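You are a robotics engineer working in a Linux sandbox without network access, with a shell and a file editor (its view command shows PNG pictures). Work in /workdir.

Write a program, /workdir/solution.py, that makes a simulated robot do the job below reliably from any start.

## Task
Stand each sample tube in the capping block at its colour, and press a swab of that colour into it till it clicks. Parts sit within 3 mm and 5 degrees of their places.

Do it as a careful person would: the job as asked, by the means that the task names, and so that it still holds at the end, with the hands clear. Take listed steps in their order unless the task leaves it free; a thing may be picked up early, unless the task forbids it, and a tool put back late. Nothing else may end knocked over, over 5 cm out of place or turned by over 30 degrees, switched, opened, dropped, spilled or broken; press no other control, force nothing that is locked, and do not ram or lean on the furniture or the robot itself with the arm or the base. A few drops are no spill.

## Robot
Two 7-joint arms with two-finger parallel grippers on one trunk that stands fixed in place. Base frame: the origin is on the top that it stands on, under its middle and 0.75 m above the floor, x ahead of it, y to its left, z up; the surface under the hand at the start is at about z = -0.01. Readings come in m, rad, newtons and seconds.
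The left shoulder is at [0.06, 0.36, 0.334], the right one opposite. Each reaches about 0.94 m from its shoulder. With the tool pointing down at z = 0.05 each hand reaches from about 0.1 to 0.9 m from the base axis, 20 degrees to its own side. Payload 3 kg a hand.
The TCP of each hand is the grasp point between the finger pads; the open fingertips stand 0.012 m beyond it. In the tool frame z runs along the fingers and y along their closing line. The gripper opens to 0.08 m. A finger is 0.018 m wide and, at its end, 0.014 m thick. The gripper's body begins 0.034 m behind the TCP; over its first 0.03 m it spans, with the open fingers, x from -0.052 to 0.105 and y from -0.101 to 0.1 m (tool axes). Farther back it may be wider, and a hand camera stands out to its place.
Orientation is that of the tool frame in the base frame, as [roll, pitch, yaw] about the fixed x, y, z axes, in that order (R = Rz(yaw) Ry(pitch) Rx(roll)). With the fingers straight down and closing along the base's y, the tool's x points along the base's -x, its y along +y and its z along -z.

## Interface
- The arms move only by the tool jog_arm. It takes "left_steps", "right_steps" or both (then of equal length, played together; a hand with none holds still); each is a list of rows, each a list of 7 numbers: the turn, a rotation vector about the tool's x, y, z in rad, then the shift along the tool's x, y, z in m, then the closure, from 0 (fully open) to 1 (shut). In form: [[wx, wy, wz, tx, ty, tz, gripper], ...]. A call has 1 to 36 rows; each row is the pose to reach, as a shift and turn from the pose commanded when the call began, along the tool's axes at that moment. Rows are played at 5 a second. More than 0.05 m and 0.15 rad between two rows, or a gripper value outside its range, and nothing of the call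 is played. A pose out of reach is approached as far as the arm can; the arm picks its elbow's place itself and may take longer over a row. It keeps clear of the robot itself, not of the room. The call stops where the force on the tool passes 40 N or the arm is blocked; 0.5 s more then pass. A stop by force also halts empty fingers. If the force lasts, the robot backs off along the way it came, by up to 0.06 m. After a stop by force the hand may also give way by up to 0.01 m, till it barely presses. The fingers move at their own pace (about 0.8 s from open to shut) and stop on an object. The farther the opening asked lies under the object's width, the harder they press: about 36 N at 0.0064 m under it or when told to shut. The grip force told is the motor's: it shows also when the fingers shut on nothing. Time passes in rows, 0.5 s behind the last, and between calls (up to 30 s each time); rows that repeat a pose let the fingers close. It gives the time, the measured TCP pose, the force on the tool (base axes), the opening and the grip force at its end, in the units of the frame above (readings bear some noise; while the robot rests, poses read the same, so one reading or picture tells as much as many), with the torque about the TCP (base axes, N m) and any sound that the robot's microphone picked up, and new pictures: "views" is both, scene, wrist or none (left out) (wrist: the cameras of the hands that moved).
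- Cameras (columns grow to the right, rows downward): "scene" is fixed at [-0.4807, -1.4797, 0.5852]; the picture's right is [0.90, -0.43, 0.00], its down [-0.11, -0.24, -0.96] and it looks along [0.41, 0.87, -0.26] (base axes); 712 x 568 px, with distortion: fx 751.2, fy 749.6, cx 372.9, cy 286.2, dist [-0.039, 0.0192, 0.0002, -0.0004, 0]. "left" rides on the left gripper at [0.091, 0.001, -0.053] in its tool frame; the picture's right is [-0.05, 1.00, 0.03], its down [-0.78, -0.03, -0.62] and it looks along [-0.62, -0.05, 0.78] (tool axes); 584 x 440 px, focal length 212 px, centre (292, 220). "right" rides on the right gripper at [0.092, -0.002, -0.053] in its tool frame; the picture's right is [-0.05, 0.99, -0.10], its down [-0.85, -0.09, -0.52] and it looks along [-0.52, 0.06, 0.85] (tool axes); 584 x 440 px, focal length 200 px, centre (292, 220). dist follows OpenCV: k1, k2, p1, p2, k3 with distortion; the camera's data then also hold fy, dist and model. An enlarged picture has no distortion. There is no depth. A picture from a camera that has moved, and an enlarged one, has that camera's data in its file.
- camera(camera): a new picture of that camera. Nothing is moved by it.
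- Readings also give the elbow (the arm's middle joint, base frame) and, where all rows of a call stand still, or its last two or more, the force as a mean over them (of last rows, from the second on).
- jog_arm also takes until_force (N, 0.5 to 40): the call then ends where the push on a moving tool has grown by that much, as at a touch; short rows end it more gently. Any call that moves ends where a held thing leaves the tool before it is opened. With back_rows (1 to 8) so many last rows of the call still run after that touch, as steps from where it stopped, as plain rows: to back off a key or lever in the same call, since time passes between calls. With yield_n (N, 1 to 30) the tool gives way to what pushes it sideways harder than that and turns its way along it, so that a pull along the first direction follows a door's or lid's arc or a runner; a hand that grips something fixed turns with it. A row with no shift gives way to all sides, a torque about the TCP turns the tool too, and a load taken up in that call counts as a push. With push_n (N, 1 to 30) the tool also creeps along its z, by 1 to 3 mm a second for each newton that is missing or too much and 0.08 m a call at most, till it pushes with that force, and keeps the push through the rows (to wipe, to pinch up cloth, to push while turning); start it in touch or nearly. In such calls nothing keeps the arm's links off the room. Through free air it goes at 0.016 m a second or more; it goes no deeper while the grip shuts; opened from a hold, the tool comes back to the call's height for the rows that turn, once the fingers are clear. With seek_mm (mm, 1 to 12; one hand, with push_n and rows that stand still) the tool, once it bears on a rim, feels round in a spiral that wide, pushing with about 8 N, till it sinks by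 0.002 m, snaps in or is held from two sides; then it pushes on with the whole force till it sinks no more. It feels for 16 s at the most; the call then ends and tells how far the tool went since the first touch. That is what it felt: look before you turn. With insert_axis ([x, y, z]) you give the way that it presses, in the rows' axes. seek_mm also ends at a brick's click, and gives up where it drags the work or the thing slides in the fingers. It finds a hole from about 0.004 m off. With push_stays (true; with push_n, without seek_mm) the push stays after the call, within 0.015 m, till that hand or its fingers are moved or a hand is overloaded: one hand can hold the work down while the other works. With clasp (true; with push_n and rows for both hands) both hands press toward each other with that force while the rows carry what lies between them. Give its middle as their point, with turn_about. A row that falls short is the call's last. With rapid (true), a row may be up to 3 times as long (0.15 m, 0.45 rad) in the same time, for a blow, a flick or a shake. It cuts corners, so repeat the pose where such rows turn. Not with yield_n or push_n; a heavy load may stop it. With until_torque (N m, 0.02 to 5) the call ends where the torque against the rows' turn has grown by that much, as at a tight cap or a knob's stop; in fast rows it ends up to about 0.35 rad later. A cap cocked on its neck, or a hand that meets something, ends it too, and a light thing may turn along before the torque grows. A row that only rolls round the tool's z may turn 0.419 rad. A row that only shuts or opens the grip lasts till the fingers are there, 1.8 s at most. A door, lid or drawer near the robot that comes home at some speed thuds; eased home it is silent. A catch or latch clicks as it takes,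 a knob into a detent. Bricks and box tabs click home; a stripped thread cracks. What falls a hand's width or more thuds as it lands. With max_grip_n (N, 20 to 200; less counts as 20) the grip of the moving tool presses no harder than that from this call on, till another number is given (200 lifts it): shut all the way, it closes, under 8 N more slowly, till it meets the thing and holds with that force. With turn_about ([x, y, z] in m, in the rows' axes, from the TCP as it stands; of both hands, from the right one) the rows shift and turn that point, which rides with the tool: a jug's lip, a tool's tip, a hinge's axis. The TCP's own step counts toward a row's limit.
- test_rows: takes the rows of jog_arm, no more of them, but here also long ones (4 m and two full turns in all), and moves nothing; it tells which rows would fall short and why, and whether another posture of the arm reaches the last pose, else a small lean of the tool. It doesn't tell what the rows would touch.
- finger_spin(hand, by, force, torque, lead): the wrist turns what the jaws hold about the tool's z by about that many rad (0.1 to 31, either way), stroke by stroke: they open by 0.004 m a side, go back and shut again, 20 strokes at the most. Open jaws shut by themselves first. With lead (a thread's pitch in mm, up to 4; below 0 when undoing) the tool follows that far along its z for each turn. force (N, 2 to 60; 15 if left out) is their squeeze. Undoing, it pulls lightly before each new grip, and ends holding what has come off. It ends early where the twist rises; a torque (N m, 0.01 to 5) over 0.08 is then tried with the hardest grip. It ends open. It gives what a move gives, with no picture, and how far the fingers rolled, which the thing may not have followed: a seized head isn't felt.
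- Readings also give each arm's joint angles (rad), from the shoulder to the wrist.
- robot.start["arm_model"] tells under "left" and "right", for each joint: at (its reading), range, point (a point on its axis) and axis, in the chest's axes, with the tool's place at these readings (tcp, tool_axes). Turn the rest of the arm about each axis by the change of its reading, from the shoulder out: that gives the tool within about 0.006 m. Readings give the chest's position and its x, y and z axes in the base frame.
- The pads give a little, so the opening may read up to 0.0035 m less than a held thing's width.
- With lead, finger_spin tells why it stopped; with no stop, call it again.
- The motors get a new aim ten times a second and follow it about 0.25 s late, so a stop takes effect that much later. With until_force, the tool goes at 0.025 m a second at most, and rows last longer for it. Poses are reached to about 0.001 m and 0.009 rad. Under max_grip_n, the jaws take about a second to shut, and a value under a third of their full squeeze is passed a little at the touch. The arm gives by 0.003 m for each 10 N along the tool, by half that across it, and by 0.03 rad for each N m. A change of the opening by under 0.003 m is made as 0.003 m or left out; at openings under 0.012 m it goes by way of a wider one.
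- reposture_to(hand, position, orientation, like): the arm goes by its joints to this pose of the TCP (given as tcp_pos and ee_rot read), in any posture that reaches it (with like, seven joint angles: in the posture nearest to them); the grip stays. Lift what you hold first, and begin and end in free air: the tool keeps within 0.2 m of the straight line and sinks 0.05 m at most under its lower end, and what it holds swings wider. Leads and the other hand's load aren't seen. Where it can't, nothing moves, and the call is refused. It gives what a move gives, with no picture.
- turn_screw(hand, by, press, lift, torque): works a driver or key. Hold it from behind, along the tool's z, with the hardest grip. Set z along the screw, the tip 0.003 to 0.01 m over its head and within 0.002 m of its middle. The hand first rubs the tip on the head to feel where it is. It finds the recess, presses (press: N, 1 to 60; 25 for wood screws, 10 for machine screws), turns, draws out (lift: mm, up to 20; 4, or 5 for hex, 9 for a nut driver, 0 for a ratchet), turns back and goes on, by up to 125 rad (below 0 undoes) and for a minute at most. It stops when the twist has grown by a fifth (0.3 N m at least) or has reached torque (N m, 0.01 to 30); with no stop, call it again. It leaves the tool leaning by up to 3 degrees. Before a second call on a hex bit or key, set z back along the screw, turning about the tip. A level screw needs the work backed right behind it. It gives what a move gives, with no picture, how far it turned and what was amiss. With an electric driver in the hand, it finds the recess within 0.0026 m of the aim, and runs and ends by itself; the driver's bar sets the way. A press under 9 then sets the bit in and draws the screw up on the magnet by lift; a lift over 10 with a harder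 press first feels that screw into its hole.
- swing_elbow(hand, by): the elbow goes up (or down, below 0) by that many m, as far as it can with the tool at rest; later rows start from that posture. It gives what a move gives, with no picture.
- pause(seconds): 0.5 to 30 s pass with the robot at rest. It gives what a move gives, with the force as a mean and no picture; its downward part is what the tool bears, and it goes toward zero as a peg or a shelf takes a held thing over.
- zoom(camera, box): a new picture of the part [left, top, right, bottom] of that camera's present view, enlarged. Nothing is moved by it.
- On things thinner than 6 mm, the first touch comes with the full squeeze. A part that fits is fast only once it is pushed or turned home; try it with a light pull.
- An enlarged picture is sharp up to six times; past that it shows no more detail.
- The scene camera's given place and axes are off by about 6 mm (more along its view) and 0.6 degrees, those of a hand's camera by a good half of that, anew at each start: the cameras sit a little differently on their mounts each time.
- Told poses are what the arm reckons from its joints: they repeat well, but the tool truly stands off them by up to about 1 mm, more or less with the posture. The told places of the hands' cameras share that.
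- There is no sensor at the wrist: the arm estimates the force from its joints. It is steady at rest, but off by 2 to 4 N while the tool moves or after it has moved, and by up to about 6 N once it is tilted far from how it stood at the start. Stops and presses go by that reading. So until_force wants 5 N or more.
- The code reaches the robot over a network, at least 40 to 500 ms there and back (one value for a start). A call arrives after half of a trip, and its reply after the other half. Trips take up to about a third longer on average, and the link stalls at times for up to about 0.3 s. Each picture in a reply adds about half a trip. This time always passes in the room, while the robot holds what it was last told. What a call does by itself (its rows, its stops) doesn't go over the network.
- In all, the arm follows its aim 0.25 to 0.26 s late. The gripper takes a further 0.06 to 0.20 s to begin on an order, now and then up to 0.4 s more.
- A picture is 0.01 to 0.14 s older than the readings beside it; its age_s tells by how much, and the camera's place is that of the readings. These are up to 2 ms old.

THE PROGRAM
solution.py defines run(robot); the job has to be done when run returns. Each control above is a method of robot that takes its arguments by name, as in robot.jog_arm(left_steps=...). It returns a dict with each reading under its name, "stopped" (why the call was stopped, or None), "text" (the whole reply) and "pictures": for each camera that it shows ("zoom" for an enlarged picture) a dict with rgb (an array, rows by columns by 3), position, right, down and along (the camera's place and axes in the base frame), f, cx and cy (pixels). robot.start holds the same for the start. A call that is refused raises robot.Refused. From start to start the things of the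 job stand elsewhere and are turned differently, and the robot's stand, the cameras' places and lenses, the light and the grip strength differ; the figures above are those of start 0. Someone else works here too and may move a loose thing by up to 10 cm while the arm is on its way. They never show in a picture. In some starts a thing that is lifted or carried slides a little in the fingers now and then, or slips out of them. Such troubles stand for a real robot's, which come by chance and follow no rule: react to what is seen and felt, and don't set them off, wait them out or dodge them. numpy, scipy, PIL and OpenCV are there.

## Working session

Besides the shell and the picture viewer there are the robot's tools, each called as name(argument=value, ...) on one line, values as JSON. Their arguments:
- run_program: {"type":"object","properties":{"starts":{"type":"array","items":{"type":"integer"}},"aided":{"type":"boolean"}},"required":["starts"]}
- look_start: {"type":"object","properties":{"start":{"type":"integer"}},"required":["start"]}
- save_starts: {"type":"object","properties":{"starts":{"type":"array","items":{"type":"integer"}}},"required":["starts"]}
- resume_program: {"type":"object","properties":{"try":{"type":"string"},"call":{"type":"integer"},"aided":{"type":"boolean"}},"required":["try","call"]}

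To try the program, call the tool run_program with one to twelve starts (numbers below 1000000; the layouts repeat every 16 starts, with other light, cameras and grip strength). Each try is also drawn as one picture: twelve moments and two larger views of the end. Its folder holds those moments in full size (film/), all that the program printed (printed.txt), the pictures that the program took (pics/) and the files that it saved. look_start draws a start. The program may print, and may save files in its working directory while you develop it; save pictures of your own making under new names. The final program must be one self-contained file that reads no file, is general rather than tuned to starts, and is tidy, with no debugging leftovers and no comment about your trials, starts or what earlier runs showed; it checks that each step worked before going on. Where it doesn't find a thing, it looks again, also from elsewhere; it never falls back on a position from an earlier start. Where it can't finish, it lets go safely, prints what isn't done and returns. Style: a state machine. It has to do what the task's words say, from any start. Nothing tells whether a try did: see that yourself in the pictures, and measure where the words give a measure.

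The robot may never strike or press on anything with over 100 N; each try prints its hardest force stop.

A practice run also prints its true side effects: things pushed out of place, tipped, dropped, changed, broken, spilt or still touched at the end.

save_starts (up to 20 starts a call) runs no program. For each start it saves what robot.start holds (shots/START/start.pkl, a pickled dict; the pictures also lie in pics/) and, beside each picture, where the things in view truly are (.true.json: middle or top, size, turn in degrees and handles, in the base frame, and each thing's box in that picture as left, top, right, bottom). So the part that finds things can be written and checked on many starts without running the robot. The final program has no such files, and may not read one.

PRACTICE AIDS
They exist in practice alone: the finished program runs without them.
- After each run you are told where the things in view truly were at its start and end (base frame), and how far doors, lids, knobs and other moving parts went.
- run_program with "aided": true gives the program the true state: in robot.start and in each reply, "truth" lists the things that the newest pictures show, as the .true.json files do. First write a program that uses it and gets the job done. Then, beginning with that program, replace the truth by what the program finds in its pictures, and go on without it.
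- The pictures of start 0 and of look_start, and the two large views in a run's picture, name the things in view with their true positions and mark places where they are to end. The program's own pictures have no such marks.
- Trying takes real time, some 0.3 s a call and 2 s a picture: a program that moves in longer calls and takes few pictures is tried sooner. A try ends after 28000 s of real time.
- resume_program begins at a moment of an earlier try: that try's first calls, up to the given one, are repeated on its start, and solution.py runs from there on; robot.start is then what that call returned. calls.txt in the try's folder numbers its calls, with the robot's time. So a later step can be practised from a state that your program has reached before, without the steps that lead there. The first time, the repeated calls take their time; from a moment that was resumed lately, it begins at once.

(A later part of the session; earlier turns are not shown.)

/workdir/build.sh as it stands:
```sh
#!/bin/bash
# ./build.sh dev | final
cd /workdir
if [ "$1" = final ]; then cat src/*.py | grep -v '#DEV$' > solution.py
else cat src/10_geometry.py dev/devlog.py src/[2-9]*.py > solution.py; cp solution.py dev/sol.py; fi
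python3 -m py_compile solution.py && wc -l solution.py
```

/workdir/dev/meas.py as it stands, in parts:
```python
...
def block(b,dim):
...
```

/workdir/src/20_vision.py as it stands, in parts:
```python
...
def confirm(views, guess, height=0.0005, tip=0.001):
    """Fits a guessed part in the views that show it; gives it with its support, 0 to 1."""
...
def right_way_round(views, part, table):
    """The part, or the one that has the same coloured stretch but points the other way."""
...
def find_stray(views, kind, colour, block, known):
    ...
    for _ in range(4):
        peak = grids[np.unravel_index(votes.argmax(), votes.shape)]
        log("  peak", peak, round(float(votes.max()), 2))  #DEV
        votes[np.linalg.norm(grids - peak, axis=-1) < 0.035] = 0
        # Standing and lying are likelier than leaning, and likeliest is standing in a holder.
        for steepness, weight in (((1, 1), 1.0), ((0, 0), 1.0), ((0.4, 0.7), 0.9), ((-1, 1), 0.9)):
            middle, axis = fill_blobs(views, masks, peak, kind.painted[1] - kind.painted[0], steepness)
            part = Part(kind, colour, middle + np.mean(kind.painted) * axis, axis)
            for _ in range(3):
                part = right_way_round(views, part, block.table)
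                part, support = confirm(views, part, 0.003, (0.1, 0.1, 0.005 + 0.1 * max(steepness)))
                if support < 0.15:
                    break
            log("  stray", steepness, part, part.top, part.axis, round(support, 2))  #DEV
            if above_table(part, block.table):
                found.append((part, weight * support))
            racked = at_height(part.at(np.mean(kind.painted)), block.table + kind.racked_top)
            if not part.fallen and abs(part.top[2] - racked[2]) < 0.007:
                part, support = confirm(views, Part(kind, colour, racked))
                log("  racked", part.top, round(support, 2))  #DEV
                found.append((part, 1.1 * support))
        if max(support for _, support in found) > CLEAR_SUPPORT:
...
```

```bash
cd /workdir && export OMP_NUM_THREADS=1 && python3 - <<'E'
p='src/20_vision.py'; s=open(p).read()
def sub(a,b):
    global s
    assert s.count(a)==1,(s.count(a),a); s=s.replace(a,b)
sub('''            for _ in range(3):
                part = right_way_round(views, part, block.table)
                part, support = confirm(views, part, 0.003, (0.1, 0.1, 0.005 + 0.1 * max(steepness)))
                if support < 0.15:
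                    break
''','''            for _ in range(7):
                guess = right_way_round(views, part, block.table)
                part, support = confirm(views, guess, 0.003, (0.1, 0.1, 0.005 + 0.1 * max(steepness)))
                if support < 0.15 or np.linalg.norm(part.foot - guess.foot) < 0.001:
                    break
''')
open(p,'w').write(s)
E
./build.sh dev && timeout 570 python3 dev/t_stray.py 032_start116:364 019_start39:398 -v | cut -c1-200
```

```text
2008 solution.py
032_start116 #364 st4 True n=12 37s red swab [ 0.128  0.148 -0.001] ERR [1.7 0.  2.4] tilt 149.8/150; red swab [0.349 0.196 0.117] ERR [-1.2  1.   1.6] tilt 59.4/57; blue swab [0.3   0.221 0.112] ERR 
  peak [0.135  0.145  0.0155] 3.47
  stray (1, 1) red swab [ 0.131   0.146  -0.0001] [-0.1032  0.0037 -0.9947] 0.47
  stray (0, 0) red swab [0.1285 0.1396 0.0062] [-0.4838 -0.8751  0.0089] 0.56
  stray (0.4, 0.7) red swab [ 0.1283  0.1481 -0.0011] [-0.4983  0.0733 -0.8639] 0.82
  stray (-1, 1) red swab [ 0.1283  0.1481 -0.0011] [-0.4984  0.0732 -0.8638] 0.82
  peak [0.345  0.205  0.1065] 1.96
  stray (1, 1) red swab [0.3412 0.2074 0.1307] [ 0.109  -0.3397  0.9342] 0.46
  stray (0, 0) red swab [0.351  0.1932 0.1056] [ 0.4414 -0.8973 -0.0017] 0.56
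  stray (0.4, 0.7) red swab [0.3518 0.1945 0.1021] [ 0.4928 -0.8533 -0.1701] 0.54
  stray (-1, 1) red swab [0.3488 0.1957 0.1166] [ 0.3452 -0.7881  0.5097] 0.95
  peak [0.305  0.235  0.0995] 1.92
  stray (1, 1) blue swab [0.3004 0.2376 0.1296] [-0.0368  0.4497  0.8924] 0.47
  stray (0, 0) blue swab [0.2999 0.2202 0.1047] [-0.1836 -0.983   0.0065] 0.54
  stray (0.4, 0.7) blue swab [0.3001 0.2214 0.112 ] [-0.1554 -0.8957  0.4166] 0.93
  stray (-1, 1) blue swab [0.2999 0.2213 0.1113] [-0.1597 -0.9085  0.3862] 0.91
032_start116 #364 st10 True n=12 51s red swab [ 0.129  0.148 -0.002] ERR [1.3 0.8 2.3] tilt 150.7/150; red swab [0.347 0.197 0.122] ERR [ 0.8 -1.3 -0.9] tilt 49.9/57; blue swab [0.301 0.222 0.114] ERR
  peak [0.135  0.145  0.0155] 8.54
  stray (1, 1) red swab [0.1381 0.1451 0.0149] [-0.0468 -0.0198 -0.9987] 0.44
  stray (0, 0) red swab [0.1295 0.1393 0.0064] [-0.3971 -0.9177  0.0096] 0.64
  stray (0.4, 0.7) red swab [ 0.1287  0.1483 -0.0017] [-0.4831  0.0653 -0.8731] 0.82
  stray (-1, 1) red swab [ 0.1287  0.1482 -0.0017] [-0.4853  0.063  -0.8721] 0.83
  peak [0.345  0.205  0.1065] 5.66
  stray (1, 1) red swab [0.3467 0.1974 0.1215] [ 0.2716 -0.7156  0.6436] 0.96
  stray (0, 0) red swab [0.3513 0.1932 0.1058] [ 0.4872 -0.8733 -0.0049] 0.68
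  stray (0.4, 0.7) red swab [0.3494 0.1929 0.107 ] [ 0.3626 -0.9319 -0.013 ] 0.76
  stray (-1, 1) red swab [0.3515 0.1934 0.1047] [ 0.496  -0.8671 -0.0459] 0.64
  peak [0.305  0.24   0.0995] 5.64
  stray (1, 1) blue swab [0.3042 0.2323 0.1189] [0.0768 0.1238 0.9893] 0.41
  racked [0.3042 0.2313 0.1185] 0.34
  stray (0, 0) blue swab [0.3032 0.2197 0.1056] [-0.081  -0.9967  0.0025] 0.65
  stray (0.4, 0.7) blue swab [0.3013 0.2215 0.1139] [-0.1621 -0.8884  0.4294] 0.99
  stray (-1, 1) blue swab [0.3012 0.2215 0.114 ] [-0.1624 -0.8879  0.4304] 1.0
019_start39 #398 st4 True n=12 16s red swab [ 0.21  -0.313  0.006] ERR [-71.   32.3  -6.7] tilt 90.5/101
  peak [ 0.195  -0.305   0.0034] 3.9
  stray (1, 1) red swab [ 0.2021 -0.3093  0.0017] [-0.0103 -0.1214 -0.9926] 0.36
  stray (0, 0) red swab [ 0.21   -0.3127  0.0058] [ 0.8908 -0.4544 -0.0088] 0.69
  stray (0.4, 0.7) red swab [ 0.2083 -0.3138  0.0037] [ 0.7385 -0.6094 -0.2883] 0.57
  stray (-1, 1) red swab [ 0.2048 -0.3097  0.0063] [ 0.9065 -0.3839  0.1758] 0.46
019_start39 #398 st10 True n=12 21s red swab [ 0.183 -0.296  0.006] ERR [-1.6 -4.7 -6.3] tilt 90.5/101
  peak [ 0.195  -0.305   0.0034] 9.76
  stray (1, 1) red swab [ 0.2029 -0.3067  0.017 ] [0.1787 0.1153 0.9771] 0.52
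  stray (0, 0) red swab [ 0.1834 -0.2963  0.0063] [-0.8556  0.5176 -0.0086] 0.82
  stray (0.4, 0.7) red swab [ 0.1823 -0.3     0.0022] [-0.9117  0.3117 -0.2677] 0.81
  stray (-1, 1) red swab [ 0.1824 -0.3     0.0022] [-0.9117  0.3105 -0.269 ] 0.81
```

```bash
cd /workdir && export OMP_NUM_THREADS=1 && python3 dev/t_stray.py 019 031 032 > /tmp/stray_new.txt; python3 - <<'E'
import re,numpy as np
def load(f):
    d={}
    for l in open(f):
        k=' '.join(l.split()[:3]); e=[np.abs(np.array(m.split(),float)).max() for m in re.findall(r'ERR \[([^\]]*)\]',l)]
        d[k]=(l.split()[3],l.split()[4],float(l.split()[5][:-1]),max(e or [0]),l)
    return d
a,b=load('/tmp/stray_base.txt'),load('/tmp/stray_new.txt')
for n,d in (('old',a),('new',b)): print(n,'bad',sum(v[3]>7 for v in d.values()),'time',np.mean([v[2] for v in d.values()]),'sure',sum(v[0]=='True' for v in d.values()))
for k in a:
    if a[k][1]!=b[k][1] or b[k][3]>max(5,0): print(a[k][3],b[k][4][:250].strip())
E
```

```text
Still running in the background as job /tmp/bash_jobs.1000/0382578e226f (pid 8341).
```

```bash
cat /tmp/bash_jobs.1000/0382578e226f/stdout; cd /workdir && ./build.sh final && awk 'length>120' solution.py; grep -n -i "truth\|log(\|EXTRA\|open(\|DEV" solution.py; python3 -m pyflakes solution.py 2>&1 | head; cp solution.py /tmp/final_033.py; rm -rf /tmp/src_033; cp -r src /tmp/src_033; grep -n "#" solution.py | grep -v "# ---" | cut -c1-150
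```

```text
old bad 13 time 18.91588785046729 sure 75
new bad 3 time 21.57943925233645 sure 84
1.2 019_start39 #398 st4 True n=12 16s red swab [ 0.21  -0.313  0.006] ERR [-71.   32.3  -6.7] tilt 90.5/101
5.8 019_start39 #398 st10 True n=12 21s red swab [ 0.183 -0.296  0.006] ERR [-1.6 -4.7 -6.3] tilt 90.5/101
68.8 019_start39 #714 st4 False n=12 50s red swab [ 0.21  -0.313  0.007] ERR [-68.5  35.   -5.3] tilt 90.8/101
68.9 019_start39 #774 st10 True n=12 28s red swab [ 0.208 -0.317  0.004] ERR [-59.4  43.8  -1.2] tilt 98.2/101
1917 solution.py
221:    levels = np.log(cv2.GaussianBlur(rgb, (0, 0), blur) + 8)
645:    levels = np.log(sample(view.rgb, view.project(part.at(depths) + offsets * side)) + 8)
python3.13: No module named pyflakes
24:# The things of the job
27:COLOURS = ("red", "green", "blue")  # a colour is the index of its channel in a picture
33:PATCH_SIZE = (0.026, 0.016)  # the colour patch beside a hole: along and across the block
37:LABEL_SPAN = (0.008, 0.0633)  # depths under a tube's mouth
38:CAP_LENGTH = 0.025           # depths under a swab's top
48:    painted: tuple        # the depths between which it is coloured
49:    grip_depths: tuple    # of the TCP under its top, the firmest first
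50:    spare_depths: tuple   # where it can also be gripped when it lies
51:    racked_top: float     # heights over the table
54:    engagement: float     # how deep its widest stretch goes into its seat
207:# Cameras and pictures
237:        self.station = tuple(camera.mount().position)  # the same for all views taken from one place
309:# Fitting the outlines of coloured shapes
349:        # Only the label's two ends are coloured all round; between them it has a white field.
361:        # So near the camera the cap's top may glare, and its sides mirror the pads.
450:# Finding things
454:LEAST_SUPPORT = 0.4  # shares of a part's outline that lie on edges in the views
491:        # The patches lie on the side of the holes that faces the worker.
658:    # It leans head down only where that end lies on the table.
694:        # Standing and lying are likelier than leaning, and likeliest is standing in a holder.
741:    # The stick ends at the first marked drop; other sticks may lie in line beyond it.
819:# Arms
822:CARRY_HEIGHT = 0.265  # of the TCP: a held part passes over all other parts
823:ROOM_HEIGHT = 0.34    # of the TCP: the hand passes over all that stands on the table
825:FLANGE_LENGTH = 0.207  # from the TCP back to the last joint but one
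839:    PARK_JOINTS = (-0.47, 0.0, 1.39, 0.0, 2.22, 0.0)  # from the second joint on
919:            # Past half a turn, the rotation vector has to go on the same way round.
1044:# Choosing poses that are in reach and clear of everything
1047:FINGERTIP = 0.012  # beyond the TCP
1049:CAMERA_PLACE = np.array([0.091, 0.0, -0.053])  # roughly, in the tool frame
1053:PLACING_LEANS = np.radians([-34, 62])  # from and to
1054:HOPELESS = 60.0  # a cost beyond which a pose is not tried
1114:        # The table's near edge is no obstacle, and the robot there is known without looking.
1166:        self.fixtures = []  # the block and the holders, as upright cylinders: (top, radius)
1299:            # A slanting stick jams in its hole and would take the holder along, so it is righted first.
1380:# The job
1407:    # The leaflet's steps: three tubes, three more, three swabs, three more.
1410:    MAX_TRIES = 4  # of one move
1415:    SIDESTEPS = np.linspace(-0.15, 0.15, 7)  # from the best place to look from
1419:        self.troubles = (Setback, robot.Refused, ValueError)  # the last from a fit that breaks down
1425:        self.loose = []     # parts that are still to be moved
1426:        self.seated = {}    # parts seen in their places, by kind and slot
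1427:        self.racked = {TUBE: [], SWAB: []}  # where the tops of parts have been seen in their holders
1429:        self.way = None     # poses from where the hand is to over the chosen part
1430:        self.held = None    # the part in the fingers, in the tool frame
1431:        self.retries = 0    # with the part in the fingers
1433:        self.tried = []     # transfers that filled no slot
1434:        self.surveyed = False  # since the last part was moved
1477:    # -- finding things --------------------------------------------------------------
1573:        # A seated part may merely be hidden; it has left its place only if it turns up elsewhere.
1584:    # -- choosing --------------------------------------------------------------------
1660:    # -- taking a part ---------------------------------------------------------------
1691:        # The pads centre the part between them.
1727:    # -- putting it in ---------------------------------------------------------------
1854:    # -- ending ----------------------------------------------------------------------
```

run_program(starts=[124,125,126,127,128,129,130,131,132,133,134,135])

```text
start 124: the program ran to its end; ended at 666 s after 358 calls; force stops 0; side effects: none; picture: runs/033_start124/film.png
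truly, at the start (base frame, m): red sample tube middle [0.368, 0.26, 0.047], turned -33.0 degrees; blue sample tube middle [0.345, 0.345, 0.047], turned -43.0 degrees; green sample tube middle [0.356, 0.302, 0.047], turned 93.0 degrees; red sample tube middle [0.317, 0.246, 0.047], turned 65.0 degrees; blue sample tube middle [0.295, 0.331, 0.047], turned 104.0 degrees; green sample tube middle [0.306, 0.289, 0.047], turned -22.0 degrees; red capped swab middle [0.067, -0.206, 0.063], turned -123.0 degrees; blue capped swab middle [0.111, -0.234, 0.063], turned -123.0 degrees; green capped swab middle [0.116, -0.132, 0.063], turned -123.0 degrees; red capped swab middle [0.135, -0.198, 0.063], turned -123.0 degrees; blue capped swab middle [0.092, -0.169, 0.063], turned -123.0 degrees; green capped swab middle [0.159, -0.161, 0.063], turned -123.0 degrees; leaflet middle [0.588, 0.017, 0.123], turned -101.0 degrees; taped carton of sample tubes middle [0.592, 0.53, 0.071], turned -83.0 degrees; white tube holder middle [0.331, 0.296, 0.005], turned -75.0 degrees
truly, at the end (base frame, m): red sample tube middle [0.227, 0.169, 0.047], turned -24.0 degrees; blue sample tube middle [0.224, 0.009, 0.047], turned -42.0 degrees; green sample tube middle [0.225, 0.089, 0.047], turned 92.0 degrees; red sample tube middle [0.225, 0.049, 0.047], turned 62.0 degrees; blue sample tube middle [0.227, 0.129, 0.047], turned 105.0 degrees; green sample tube middle [0.224, -0.031, 0.047], turned -31.0 degrees; red capped swab middle [0.225, 0.049, 0.067], turned -144.0 degrees; blue capped swab middle [0.224, 0.009, 0.067], turned -71.0 degrees; green capped swab middle [0.224, -0.031, 0.067], turned -103.0 degrees; red capped swab middle [0.227, 0.169, 0.067], turned 175.0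 degrees; blue capped swab middle [0.227, 0.129, 0.067], turned -94.0 degrees; green capped swab middle [0.225, 0.089, 0.067], turned -103.0 degrees
Done: all tubes stand at their colours, and all swabs have clicked.

start 125: the program ran to its end; ended at 891 s after 438 calls; force stops 0; side effects: none; picture: runs/033_start125/film.png
truly, at the start (base frame, m): red sample tube middle [0.326, 0.431, 0.05], turned 117.0 degrees; blue sample tube middle [0.377, 0.44, 0.05], turned 48.0 degrees; green sample tube middle [0.369, 0.483, 0.05], turned 87.0 degrees; red sample tube middle [0.318, 0.474, 0.05], turned -148.0 degrees; blue sample tube middle [0.385, 0.397, 0.05], turned -28.0 degrees; green sample tube middle [0.334, 0.387, 0.05], turned -8.0 degrees; red capped swab middle [0.106, 0.007, 0.066], turned 44.0 degrees; blue capped swab middle [0.158, 0.011, 0.066], turned 88.0 degrees; green capped swab middle [0.099, 0.094, 0.066], turned 123.0 degrees; red capped swab middle [0.103, 0.05, 0.066], turned 65.0 degrees; blue capped swab middle [0.154, 0.055, 0.066], turned 70.0 degrees; green capped swab middle [0.151, 0.099, 0.066], turned 160.0 degrees; leaflet middle [0.574, 0.218, 0.127], turned -92.0 degrees; white tube holder middle [0.352, 0.435, 0.008], turned -80.0 degrees; taped carton of sample tubes middle [0.637, 0.67, 0.074], turned -92.0 degrees
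truly, at the end (base frame, m): red sample tube middle [0.25, 0.314, 0.05], turned 167.0 degrees; blue sample tube middle [0.24, 0.154, 0.05], turned 65.0 degrees; green sample tube middle [0.238, 0.113, 0.05], turned 8.0 degrees; red sample tube middle [0.243, 0.194, 0.05], turned 142.0 degrees; blue sample tube middle [0.249, 0.274, 0.05], turned -17.0 degrees; green sample tube middle [0.246, 0.234, 0.05], turned -7.0 degrees; red capped swab middle [0.25, 0.314, 0.07], turned 125.0 degrees; blue capped swab middle [0.249, 0.274, 0.07], turned 76.0 degrees; green capped swab middle [0.238, 0.113, 0.07], turned 154.0 degrees; red capped swab middle [0.243, 0.194, 0.07], turned 35.0 degrees; blue capped swab middle [0.24, 0.154, 0.07], turned 88.0 degrees; green capped swab middle [0.246, 0.234, 0.07], turned 151.0 degrees
Done: all tubes stand at their colours, and all swabs have clicked.

start 126: the program ran to its end; ended at 610 s after 366 calls; force stops 0; side effects: none; picture: runs/033_start126/film.png
truly, at the start (base frame, m): red sample tube middle [0.37, 0.326, 0.047], turned 111.0 degrees; blue sample tube middle [0.318, 0.323, 0.047], turned 129.0 degrees; green sample tube middle [0.373, 0.282, 0.047], turned -106.0 degrees; red sample tube middle [0.321, 0.279, 0.047], turned -124.0 degrees; blue sample tube middle [0.376, 0.239, 0.047], turned 20.0 degrees; green sample tube middle [0.324, 0.235, 0.047], turned -107.0 degrees; red capped swab middle [0.141, -0.205, 0.063], turned -74.0 degrees; blue capped swab middle [0.219, -0.139, 0.063], turned -154.0 degrees; green capped swab middle [0.17, -0.122, 0.063], turned -109.0 degrees; red capped swab middle [0.205, -0.18, 0.063], turned -91.0 degrees; blue capped swab middle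 [0.156, -0.163, 0.063], turned 10.0 degrees; green capped swab middle [0.19, -0.222, 0.063], turned -52.0 degrees; leaflet middle [0.603, -0.013, 0.124], turned -93.0 degrees; taped carton of sample tubes middle [0.612, 0.506, 0.071], turned -88.0 degrees; white tube holder middle [0.347, 0.281, 0.005], turned -86.0 degrees
truly, at the end (base frame, m): red sample tube middle [0.222, 0.174, 0.047], turned 119.0 degrees; blue sample tube middle [0.22, 0.135, 0.047], turned 129.0 degrees; green sample tube middle [0.216, 0.094, 0.047], turned -95.0 degrees; red sample tube middle [0.214, 0.055, 0.047], turned -125.0 degrees; blue sample tube middle [0.211, 0.014, 0.047], turned 31.0 degrees; green sample tube middle [0.209, -0.026, 0.047], turned -108.0 degrees; red capped swab middle [0.214, 0.055, 0.067], turned -53.0 degrees; blue capped swab middle [0.22, 0.135, 0.067], turned -144.0 degrees; green capped swab middle [0.216, 0.094, 0.067], turned -94.0 degrees; red capped swab middle [0.222, 0.174, 0.067], turned -83.0 degrees; blue capped swab middle [0.211, 0.014, 0.067], turned 19.0 degrees; green capped swab middle [0.209, -0.026, 0.067], turned -41.0 degrees
Done: all tubes stand at their colours, and all swabs have clicked.

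start 127: the program ran to its end; ended at 706 s after 363 calls; force stops 0; side effects: none; picture: runs/033_start127/film.png
truly, at the start (base frame, m): red sample tube middle [0.389, -0.333, 0.048], turned 117.0 degrees; blue sample tube middle [0.379, -0.376, 0.048], turned -117.0 degrees; green sample tube middle [0.338, -0.322, 0.048], turned 42.0 degrees; red sample tube middle [0.329, -0.365, 0.048], turned -121.0 degrees; blue sample tube middle [0.37, -0.419, 0.048], turned 77.0 degrees; green sample tube middle [0.32, -0.408, 0.048], turned -90.0 degrees; red capped swab middle [0.14, 0.097, 0.064], turned 40.0 degrees; blue capped swab middle [0.192, 0.101, 0.064], turned -91.0 degrees; green capped swab middle [0.133, 0.185, 0.064], turned 112.0 degrees; red capped swab middle [0.185, 0.188, 0.064], turned 76.0 degrees; blue capped swab middle [0.137, 0.141, 0.064], turned -16.0 degrees; green capped swab middle [0.189, 0.145, 0.064], turned 147.0 degrees; leaflet middle [0.545, -0.031, 0.125], turned -99.0 degrees; white tube holder middle [0.354, -0.37, 0.006], turned -102.0 degrees
truly, at the end (base frame, m): red sample tube middle [0.226, 0.012, 0.048], turned 167.0 degrees; blue sample tube middle [0.222, -0.149, 0.048], turned 5.0 degrees; green sample tube middle [0.224, -0.067, 0.048], turned 41.0 degrees; red sample tube middle [0.223, -0.107, 0.048], turned -120.0 degrees; blue sample tube middle [0.225, -0.027, 0.048], turned 149.0 degrees; green sample tube middle [0.22, -0.187, 0.048], turned 120.0 degrees; red capped swab middle [0.226, 0.012, 0.069], turned 31.0 degrees; blue capped swab middle [0.225, -0.027, 0.069], turned -103.0 degrees; green capped swab middle [0.22, -0.187, 0.069], turned -178.0 degrees; red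 capped swab middle [0.223, -0.107, 0.069], turned 68.0 degrees; blue capped swab middle [0.222, -0.149, 0.069], turned -44.0 degrees; green capped swab middle [0.224, -0.067, 0.069], turned 136.0 degrees
Done: all tubes stand at their colours, and all swabs have clicked.

start 128: the program ran to its end; ended at 778 s after 406 calls; force stops 0; side effects: none; picture: runs/033_start128/film.png
truly, at the start (base frame, m): red sample tube middle [0.335, -0.315, 0.046], turned 54.0 degrees; blue sample tube middle [0.333, -0.271, 0.046], turned 4.0 degrees; green sample tube middle [0.283, -0.317, 0.046], turned -173.0 degrees; red sample tube middle [0.281, -0.273, 0.046], turned 66.0 degrees; blue sample tube middle [0.336, -0.359, 0.046], turned -13.0 degrees; green sample tube middle [0.284, -0.361, 0.046], turned -88.0 degrees; red capped swab middle [0.125, 0.171, 0.062], turned -128.0 degrees; blue capped swab middle [0.192, 0.155, 0.062], turned -128.0 degrees; green capped swab middle [0.105, 0.21, 0.062], turned 116.0 degrees; red capped swab middle [0.171, 0.195, 0.062], turned -152.0 degrees; blue capped swab middle [0.145, 0.132, 0.062], turned 82.0 degrees; green capped swab middle [0.151, 0.234, 0.062], turned 57.0 degrees; leaflet middle [0.622, -0.048, 0.123], turned -90.0 degrees; taped carton of sample tubes middle [0.616, 0.389, 0.07], turned -92.0 degrees; white tube holder middle [0.309, -0.316, 0.004], turned -88.0 degrees
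truly, at the end (base frame, m): red sample tube middle [0.229, -0.115, 0.046], turned 55.0 degrees; blue sample tube middle [0.229, -0.035, 0.046], turned 4.0 degrees; green sample tube middle [0.229, -0.075, 0.046], turned 177.0 degrees; red sample tube middle [0.229, 0.004, 0.046], turned 76.0 degrees; blue sample tube middle [0.23, -0.155, 0.046], turned -15.0 degrees; green sample tube middle [0.23, -0.195, 0.046], turned -89.0 degrees; red capped swab middle [0.229, 0.004, 0.066], turned -149.0 degrees; blue capped swab middle [0.23, -0.155, 0.066], turned -150.0 degrees; green capped swab middle [0.229, -0.075, 0.066], turned 96.0 degrees; red capped swab middle [0.229, -0.115, 0.066], turned -174.0 degrees; blue capped swab middle [0.229, -0.035, 0.066], turned 62.0 degrees; green capped swab middle [0.23, -0.195, 0.066], turned 137.0 degrees
Done: all tubes stand at their colours, and all swabs have clicked.

start 129: the program ran to its end; ended at 633 s after 396 calls; force stops 0; side effects: none; picture: runs/033_start129/film.png
truly, at the start (base frame, m): red sample tube middle [0.159, -0.126, 0.051], turned -12.0 degrees; blue sample tube middle [0.135, -0.163, 0.051], turned -88.0 degrees; green sample tube middle [0.092, -0.135, 0.051], turned -153.0 degrees; red sample tube middle [0.111, -0.2, 0.051], turned 88.0 degrees; blue sample tube middle [0.068, -0.172, 0.051], turned -55.0 degrees; green sample tube middle [0.116, -0.098, 0.051], turned 155.0 degrees; red capped swab middle [0.279, 0.404, 0.067], turned 93.0 degrees; blue capped swab middle [0.229, 0.358, 0.067], turned 174.0 degrees; green capped swab middle [0.227, 0.402, 0.067], turned 103.0 degrees; red capped swab middle [0.283, 0.316, 0.067], turned -93.0 degrees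; blue capped swab middle [0.281, 0.36, 0.067], turned 163.0 degrees; green capped swab middle [0.231, 0.314, 0.067], turned 104.0 degrees; leaflet middle [0.555, 0.153, 0.127], turned -85.0 degrees; taped carton of sample tubes middle [0.568, 0.612, 0.075], turned -88.0 degrees; white swab holder middle [0.255, 0.359, 0.046], turned 93.0 degrees
truly, at the end (base frame, m): red sample tube middle [0.219, 0.231, 0.051], turned -104.0 degrees; blue sample tube middle [0.22, 0.192, 0.051], turned 162.0 degrees; green sample tube middle [0.219, 0.031, 0.051], turned -124.0 degrees; red sample tube middle [0.218, 0.112, 0.051], turned 9.0 degrees; blue sample tube middle [0.219, 0.072, 0.051], turned -15.0 degrees; green sample tube middle [0.219, 0.152, 0.051], turned 146.0 degrees; red capped swab middle [0.219, 0.231, 0.071], turned 91.0 degrees; blue capped swab middle [0.219, 0.072, 0.071], turned 154.0 degrees; green capped swab middle [0.219, 0.031, 0.071], turned 73.0 degrees; red capped swab middle [0.218, 0.112, 0.071], turned -93.0 degrees; blue capped swab middle [0.22, 0.192, 0.071], turned 154.0 degrees; green capped swab middle [0.219, 0.152, 0.071], turned 94.0 degrees
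Done: all tubes stand at their colours, and all swabs have clicked.

start 130: the program ran to its end; ended at 633 s after 334 calls; force stops 0; side effects: none; picture: runs/033_start130/film.png
truly, at the start (base frame, m): red sample tube middle [0.435, 0.464, 0.046], turned 80.0 degrees; blue sample tube middle [0.397, 0.499, 0.046], turned 175.0 degrees; green sample tube middle [0.374, 0.4, 0.046], turned 171.0 degrees; red sample tube middle [0.404, 0.432, 0.046], turned -74.0 degrees; blue sample tube middle [0.367, 0.467, 0.046], turned 0.0 degrees; green sample tube middle [0.336, 0.436, 0.046], turned -31.0 degrees; red capped swab middle [0.181, 0.066, 0.062], turned 156.0 degrees; blue capped swab middle [0.146, -0.03, 0.062], turned 53.0 degrees; green capped swab middle [0.113, 0.01, 0.062], turned 48.0 degrees; red capped swab middle [0.18, -0.002, 0.062], turned 43.0 degrees; blue capped swab middle [0.147, 0.038, 0.062], turned -141.0 degrees; green capped swab middle [0.214, 0.026, 0.062], turned 84.0 degrees; leaflet middle [0.557, 0.075, 0.123], turned -135.0 degrees; white tube holder middle [0.385, 0.45, 0.004], turned -133.0 degrees
truly, at the end (base frame, m): red sample tube middle [0.378, 0.277, 0.046], turned 51.0 degrees; blue sample tube middle [0.349, 0.249, 0.046], turned 124.0 degrees; green sample tube middle [0.321, 0.222, 0.046], turned 172.0 degrees; red sample tube middle [0.291, 0.195, 0.046], turned -73.0 degrees; blue sample tube middle [0.262, 0.166, 0.046], turned -111.0 degrees; green sample tube middle [0.234, 0.139, 0.046], turned -100.0 degrees; red capped swab middle [0.291, 0.195, 0.067], turned 148.0 degrees; blue capped swab middle [0.349, 0.249, 0.067], turned 133.0 degrees; green capped swab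 middle [0.234, 0.139, 0.067], turned 39.0 degrees; red capped swab middle [0.378, 0.277, 0.067], turned 103.0 degrees; blue capped swab middle [0.262, 0.166, 0.067], turned -143.0 degrees; green capped swab middle [0.321, 0.222, 0.067], turned 83.0 degrees
Done: all tubes stand at their colours, and all swabs have clicked.

start 131: the program ran to its end; ended at 602 s after 353 calls; force stops 0; side effects: none; picture: runs/033_start131/film.png
truly, at the start (base frame, m): red sample tube middle [0.319, -0.288, 0.055], turned 48.0 degrees; blue sample tube middle [0.267, -0.285, 0.055], turned 24.0 degrees; green sample tube middle [0.27, -0.241, 0.055], turned 118.0 degrees; red sample tube middle [0.322, -0.244, 0.055], turned 7.0 degrees; blue sample tube middle [0.272, -0.197, 0.055], turned -136.0 degrees; green sample tube middle [0.324, -0.2, 0.055], turned 105.0 degrees; red capped swab middle [0.279, 0.259, 0.071], turned 14.0 degrees; blue capped swab middle [0.232, 0.185, 0.071], turned 167.0 degrees; green capped swab middle [0.235, 0.287, 0.071], turned 112.0 degrees; red capped swab middle [0.255, 0.222, 0.071], turned -48.0 degrees; blue capped swab middle [0.211, 0.25, 0.071], turned -167.0 degrees; green capped swab middle [0.188, 0.213, 0.071], turned 57.0 degrees; taped carton of sample tubes middle [0.507, 0.448, 0.079], turned -73.0 degrees; leaflet middle [0.568, -0.102, 0.132], turned -88.0 degrees; white swab holder middle [0.233, 0.236, 0.05], turned 57.0 degrees; white tube holder middle [0.296, -0.242, 0.013], turned 87.0 degrees
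truly, at the end (base frame, m): red sample tube middle [0.159, 0.085, 0.055], turned 47.0 degrees; blue sample tube middle [0.16, 0.045, 0.055], turned 24.0 degrees; green sample tube middle [0.161, 0.004, 0.055], turned 115.0 degrees; red sample tube middle [0.161, -0.035, 0.055], turned 7.0 degrees; blue sample tube middle [0.164, -0.076, 0.055], turned -146.0 degrees; green sample tube middle [0.164, -0.116, 0.055], turned 96.0 degrees; red capped swab middle [0.159, 0.085, 0.076], turned 34.0 degrees; blue capped swab middle [0.16, 0.045, 0.076], turned -174.0 degrees; green capped swab middle [0.164, -0.116, 0.076], turned 133.0 degrees; red capped swab middle [0.161, -0.035, 0.076], turned -49.0 degrees; blue capped swab middle [0.164, -0.076, 0.076], turned -131.0 degrees; green capped swab middle [0.161, 0.004, 0.076], turned 59.0 degrees
Done: all tubes stand at their colours, and all swabs have clicked.

start 132: the program did not end by itself; ended at 341 s after 222 calls; force stops 0; side effects: none; picture: runs/033_start132/film.png
truly, at the start (base frame, m): red sample tube middle [0.175, -0.254, 0.048], turned -177.0 degrees; blue sample tube middle [0.225, -0.266, 0.048], turned -86.0 degrees; green sample tube middle [0.185, -0.212, 0.048], turned 139.0 degrees; red sample tube middle [0.194, -0.169, 0.048], turned -14.0 degrees; blue sample tube middle [0.235, -0.223, 0.048], turned -13.0 degrees; green sample tube middle [0.245, -0.18, 0.048], turned -121.0 degrees; red capped swab middle [0.295, 0.205, 0.064], turned 145.0 degrees; blue capped swab middle [0.27, 0.241, 0.064], turned 27.0 degrees; green capped swab middle [0.363, 0.198, 0.064], turned 89.0 degrees; red capped swab middle [0.338, 0.234, 0.064], turned -72.0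 degrees; blue capped swab middle [0.313, 0.271, 0.064], turned 73.0 degrees; green capped swab middle [0.32, 0.169, 0.064], turned -49.0 degrees; leaflet middle [0.541, -0.091, 0.125], turned -96.0 degrees; taped carton of sample tubes middle [0.599, 0.477, 0.072], turned -91.0 degrees; white swab holder middle [0.316, 0.22, 0.043], turned 125.0 degrees; white tube holder middle [0.21, -0.217, 0.006], turned 77.0 degrees
truly, at the end (base frame, m): red sample tube middle [0.175, -0.254, 0.048], turned -177.0 degrees; blue sample tube middle [0.225, -0.266, 0.048], turned -86.0 degrees; green sample tube middle [0.178, 0.073, 0.048], turned 150.0 degrees; red sample tube middle [0.268, -0.052, 0.001], turned -46.0 degrees; blue sample tube middle [0.182, 0.113, 0.048], turned -3.0 degrees; green sample tube middle [0.245, -0.18, 0.048], turned -121.0 degrees; red capped swab middle [0.295, 0.205, 0.064], turned 145.0 degrees; blue capped swab middle [0.27, 0.241, 0.064], turned 27.0 degrees; green capped swab middle [0.363, 0.198, 0.064], turned 89.0 degrees; red capped swab middle [0.338, 0.234, 0.064], turned -72.0 degrees; blue capped swab middle [0.313, 0.271, 0.064], turned 73.0 degrees; green capped swab middle [0.32, 0.169, 0.064], turned -49.0 degrees; white tube holder middle [0.21, -0.217, 0.006], turned 77.0 degrees
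CARRY: stopped in row 12 (left hand): the held thing left the tool; the commanded pose is now the measured one

start 133: the program ran to its end; ended at 652 s after 359 calls; force stops 0; side effects: none; picture: runs/033_start133/film.png
truly, at the start (base frame, m): red sample tube middle [0.54, 0.294, 0.051], turned 81.0 degrees; blue sample tube middle [0.532, 0.346, 0.051], turned 161.0 degrees; green sample tube middle [0.496, 0.288, 0.051], turned -44.0 degrees; red sample tube middle [0.488, 0.339, 0.051], turned -173.0 degrees; blue sample tube middle [0.453, 0.281, 0.051], turned 123.0 degrees; green sample tube middle [0.445, 0.332, 0.051], turned 95.0 degrees; red capped swab middle [0.204, 0.011, 0.067], turned -146.0 degrees; blue capped swab middle [0.269, -0.008, 0.067], turned 152.0 degrees; green capped swab middle [0.233, -0.033, 0.067], turned 48.0 degrees; red capped swab middle [0.277, 0.06, 0.067], turned 0.0 degrees; blue capped swab middle [0.241, 0.035, 0.067], turned 80.0 degrees; green capped swab middle [0.306, 0.016, 0.067], turned 35.0 degrees; leaflet middle [0.57, -0.003, 0.128], turned -140.0 degrees; white swab holder middle [0.255, 0.014, 0.046], turned -146.0 degrees; white tube holder middle [0.492, 0.313, 0.009], turned -171.0 degrees
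truly, at the end (base frame, m): red sample tube middle [0.369, 0.293, 0.051], turned 82.0 degrees; blue sample tube middle [0.342, 0.264, 0.051], turned 141.0 degrees; green sample tube middle [0.315, 0.235, 0.051], turned -34.0 degrees; red sample tube middle [0.287, 0.207, 0.051], turned -144.0 degrees; blue sample tube middle [0.26, 0.177, 0.051], turned 134.0 degrees; green sample tube middle [0.232, 0.148, 0.051], turned 105.0 degrees; red capped swab middle [0.287, 0.207, 0.071], turned -145.0 degrees; blue capped swab middle [0.26, 0.177, 0.071], turned 163.0 degrees; green capped swab middle [0.315, 0.235, 0.071], turned 49.0 degrees; red capped swab middle [0.369, 0.293, 0.071], turned -1.0 degrees; blue capped swab middle [0.342, 0.264, 0.071], turned 81.0 degrees; green capped swab middle [0.232, 0.148, 0.071], turned 45.0 degrees
Done: all tubes stand at their colours, and all swabs have clicked.

start 134: the program ran to its end; ended at 603 s after 361 calls; force stops 0; side effects: none; picture: runs/033_start134/film.png
truly, at the start (base frame, m): red sample tube middle [0.319, -0.22, 0.055], turned 11.0 degrees; blue sample tube middle [0.268, -0.228, 0.055], turned -11.0 degrees; green sample tube middle [0.326, -0.264, 0.055], turned 61.0 degrees; red sample tube middle [0.275, -0.272, 0.055], turned -69.0 degrees; blue sample tube middle [0.333, -0.307, 0.055], turned -164.0 degrees; green sample tube middle [0.282, -0.315, 0.055], turned -137.0 degrees; red capped swab middle [0.144, 0.241, 0.071], turned 36.0 degrees; blue capped swab middle [0.223, 0.176, 0.071], turned -139.0 degrees; green capped swab middle [0.174, 0.158, 0.071], turned -104.0 degrees; red capped swab middle [0.208, 0.217, 0.071], turned 21.0 degrees; blue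 capped swab middle [0.193, 0.259, 0.071], turned -19.0 degrees; green capped swab middle [0.159, 0.2, 0.071], turned 54.0 degrees; leaflet middle [0.567, -0.067, 0.132], turned -81.0 degrees; white tube holder middle [0.3, -0.268, 0.013], turned -81.0 degrees; taped carton of sample tubes middle [0.549, 0.441, 0.079], turned -94.0 degrees; white swab holder middle [0.183, 0.209, 0.05], turned -70.0 degrees
truly, at the end (base frame, m): red sample tube middle [0.192, 0.057, 0.055], turned 8.0 degrees; blue sample tube middle [0.193, 0.017, 0.055], turned -12.0 degrees; green sample tube middle [0.195, -0.023, 0.055], turned 61.0 degrees; red sample tube middle [0.196, -0.064, 0.055], turned -69.0 degrees; blue sample tube middle [0.197, -0.104, 0.055], turned -165.0 degrees; green sample tube middle [0.199, -0.143, 0.055], turned -136.0 degrees; red capped swab middle [0.196, -0.064, 0.075], turned 19.0 degrees; blue capped swab middle [0.193, 0.017, 0.075], turned -139.0 degrees; green capped swab middle [0.195, -0.023, 0.075], turned -114.0 degrees; red capped swab middle [0.192, 0.057, 0.075], turned 14.0 degrees; blue capped swab middle [0.197, -0.104, 0.075], turned 42.0 degrees; green capped swab middle [0.199, -0.143, 0.075], turned 104.0 degrees
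Done: all tubes stand at their colours, and all swabs have clicked.

start 135: the program ran to its end; ended at 611 s after 348 calls; force stops 0; side effects: none; picture: runs/033_start135/film.png
truly, at the start (base frame, m): red sample tube middle [0.309, 0.31, 0.05], turned 134.0 degrees; blue sample tube middle [0.257, 0.307, 0.05], turned 128.0 degrees; green sample tube middle [0.312, 0.266, 0.05], turned -82.0 degrees; red sample tube middle [0.262, 0.219, 0.05], turned 117.0 degrees; blue sample tube middle [0.314, 0.222, 0.05], turned 140.0 degrees; green sample tube middle [0.26, 0.263, 0.05], turned 110.0 degrees; red capped swab middle [0.251, -0.244, 0.066], turned -134.0 degrees; blue capped swab middle [0.236, -0.33, 0.066], turned -27.0 degrees; green capped swab middle [0.287, -0.34, 0.066], turned -128.0 degrees; red capped swab middle [0.243, -0.287, 0.066], turned 17.0 degrees; blue capped swab middle [0.295, -0.296, 0.066], turned 124.0 degrees; green capped swab middle [0.302, -0.253, 0.066], turned -176.0 degrees; leaflet middle [0.553, 0.022, 0.127], turned -97.0 degrees; taped carton of sample tubes middle [0.634, 0.443, 0.074], turned -97.0 degrees; white tube holder middle [0.286, 0.265, 0.008], turned -87.0 degrees
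truly, at the end (base frame, m): red sample tube middle [0.206, -0.028, 0.05], turned 134.0 degrees; blue sample tube middle [0.205, -0.067, 0.05], turned 135.0 degrees; green sample tube middle [0.21, 0.012, 0.05], turned -83.0 degrees; red sample tube middle [0.216, 0.092, 0.05], turned 118.0 degrees; blue sample tube middle [0.213, 0.052, 0.05], turned 141.0 degrees; green sample tube middle [0.201, -0.107, 0.05], turned 105.0 degrees; red capped swab middle [0.216, 0.092, 0.07], turned -124.0 degrees; blue capped swab middle [0.205, -0.067, 0.07], turned -19.0 degrees; green capped swab middle [0.201, -0.107, 0.07], turned -126.0 degrees; red capped swab middle [0.206, -0.028, 0.07], turned 18.0 degrees; blue capped swab middle [0.213, 0.052, 0.07], turned 131.0 degrees; green capped swab middle [0.21, 0.012, 0.07], turned -175.0 degrees
Done: all tubes stand at their colours, and all swabs have clicked.
```

```bash
cd /workdir; ls -la runs/033_start132 runs/033_start131 | head -40; cat runs/033_start132/printed.txt; tail -n 130 runs/033_start132/calls.txt | cut -c1-150; free -m
```

```text
runs/033_start131:
total 1324
drwxr-xr-x   4 agent agent    4096 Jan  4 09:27 .
drwxr-xr-x 122 agent agent    4096 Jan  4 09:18 ..
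-rw-r--r--   1 agent agent    6775 Jan  1  1970 calls.txt
drwxr-xr-x   2 agent agent    4096 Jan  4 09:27 film
-rw-r--r--   1 agent agent 1231594 Jan  1  1970 film.png
drwxr-xr-x   2 agent agent    4096 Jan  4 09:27 pics
-rw-r--r--   1 agent agent      68 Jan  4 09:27 printed.txt
-rw-r--r--   1 agent agent   92037 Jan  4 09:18 solution.py

runs/033_start132:
total 1508
drwxr-xr-x   4 agent agent    4096 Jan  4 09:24 .
drwxr-xr-x 122 agent agent    4096 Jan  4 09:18 ..
-rw-r--r--   1 agent agent    4122 Jan  1  1970 calls.txt
drwxr-xr-x   2 agent agent    4096 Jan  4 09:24 film
-rw-r--r--   1 agent agent 1411754 Jan  1  1970 film.png
drwxr-xr-x   2 agent agent   12288 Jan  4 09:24 pics
-rw-r--r--   1 agent agent     111 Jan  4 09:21 printed.txt
-rw-r--r--   1 agent agent   92037 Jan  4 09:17 solution.py
CARRY: stopped in row 12 (left hand): the held thing left the tool; the commanded pose is now the measured one
93 150.8 s jog_arm
94 152.9 s jog_arm
95 158.0 s jog_arm
96 158.2 s zoom
97 162.3 s jog_arm
98 162.5 s zoom
99 163.6 s jog_arm
100 168.7 s jog_arm
101 170.0 s jog_arm
102 171.1 s jog_arm
103 171.2 s zoom
104 177.1 s test_rows
105 179.8 s jog_arm
106 180.9 s reposture_to
107 181.1 s test_rows
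108 185.8 s jog_arm
109 187.1 s swing_elbow
110 187.2 s zoom
111 188.3 s jog_arm
112 191.0 s jog_arm
113 191.9 s jog_arm
114 193.4 s jog_arm
115 195.4 s jog_arm
116 200.1 s jog_arm
117 200.3 s zoom
118 204.5 s jog_arm
119 204.7 s zoom
120 210.2 s jog_arm
121 211.5 s jog_arm
122 212.7 s jog_arm
123 212.9 s zoom
124 216.1 s test_rows
125 220.6 s jog_arm
126 220.8 s zoom
127 221.8 s jog_arm
128 222.7 s jog_arm
129 225.3 s jog_arm
130 226.8 s jog_arm
131 228.9 s jog_arm
132 231.9 s jog_arm
133 233.4 s jog_arm
134 233.6 s test_rows
135 235.7 s jog_arm
136 237.0 s reposture_to
137 237.2 s test_rows
138 243.1 s jog_arm
139 244.2 s swing_elbow
140 244.4 s zoom
141 244.7 s zoom
142 244.9 s zoom
143 245.2 s zoom
144 245.4 s zoom
145 245.7 s test_rows
146 248.8 s jog_arm
147 249.0 s zoom
148 249.2 s zoom
149 249.5 s zoom
150 249.7 s zoom
151 250.0 s zoom
152 250.3 s test_rows
153 255.2 s jog_arm
154 255.4 s test_rows
155 260.1 s jog_arm
156 260.2 s zoom
157 260.5 s zoom
158 260.8 s zoom
159 261.0 s zoom
160 261.3 s test_rows
161 264.2 s jog_arm
162 264.4 s zoom
163 264.7 s zoom
164 264.9 s zoom
165 265.2 s zoom
166 265.4 s zoom
167 265.7 s zoom
168 266.0 s zoom
169 294.5 s test_rows
170 299.6 s jog_arm
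171 299.8 s test_rows
172 303.6 s jog_arm
173 303.8 s zoom
174 304.0 s zoom
175 304.3 s zoom
176 304.6 s zoom
177 304.8 s zoom
178 305.1 s zoom
179 305.4 s test_rows
180 308.1 s jog_arm
181 309.2 s swing_elbow
182 309.4 s zoom
183 309.7 s zoom
184 310.0 s zoom
185 310.2 s zoom
186 310.5 s zoom
187 310.8 s test_rows
188 315.1 s jog_arm
189 316.3 s swing_elbow
190 316.4 s zoom
191 316.7 s zoom
192 317.0 s zoom
193 317.2 s zoom
194 317.4 s test_rows
195 322.1 s jog_arm
196 322.3 s test_rows
197 326.2 s jog_arm
198 326.4 s zoom
199 326.6 s zoom
200 326.9 s zoom
201 327.1 s zoom
202 327.4 s zoom
203 327.7 s zoom
204 327.9 s zoom
205 328.2 s test_rows
206 330.7 s jog_arm
207 331.9 s swing_elbow
208 332.0 s zoom
209 332.3 s zoom
210 332.6 s zoom
211 332.8 s zoom
212 333.1 s zoom
213 333.4 s zoom
214 333.6 s test_rows
215 337.9 s jog_arm
216 339.1 s swing_elbow
217 339.2 s zoom
218 339.5 s zoom
219 339.7 s zoom
220 339.9 s zoom
221 340.2 s zoom
222 340.5 s zoom
               total        used        free      shared  buff/cache   available
Mem:            3984         362        3580          13         270        3622
Swap:              0           0           0
```

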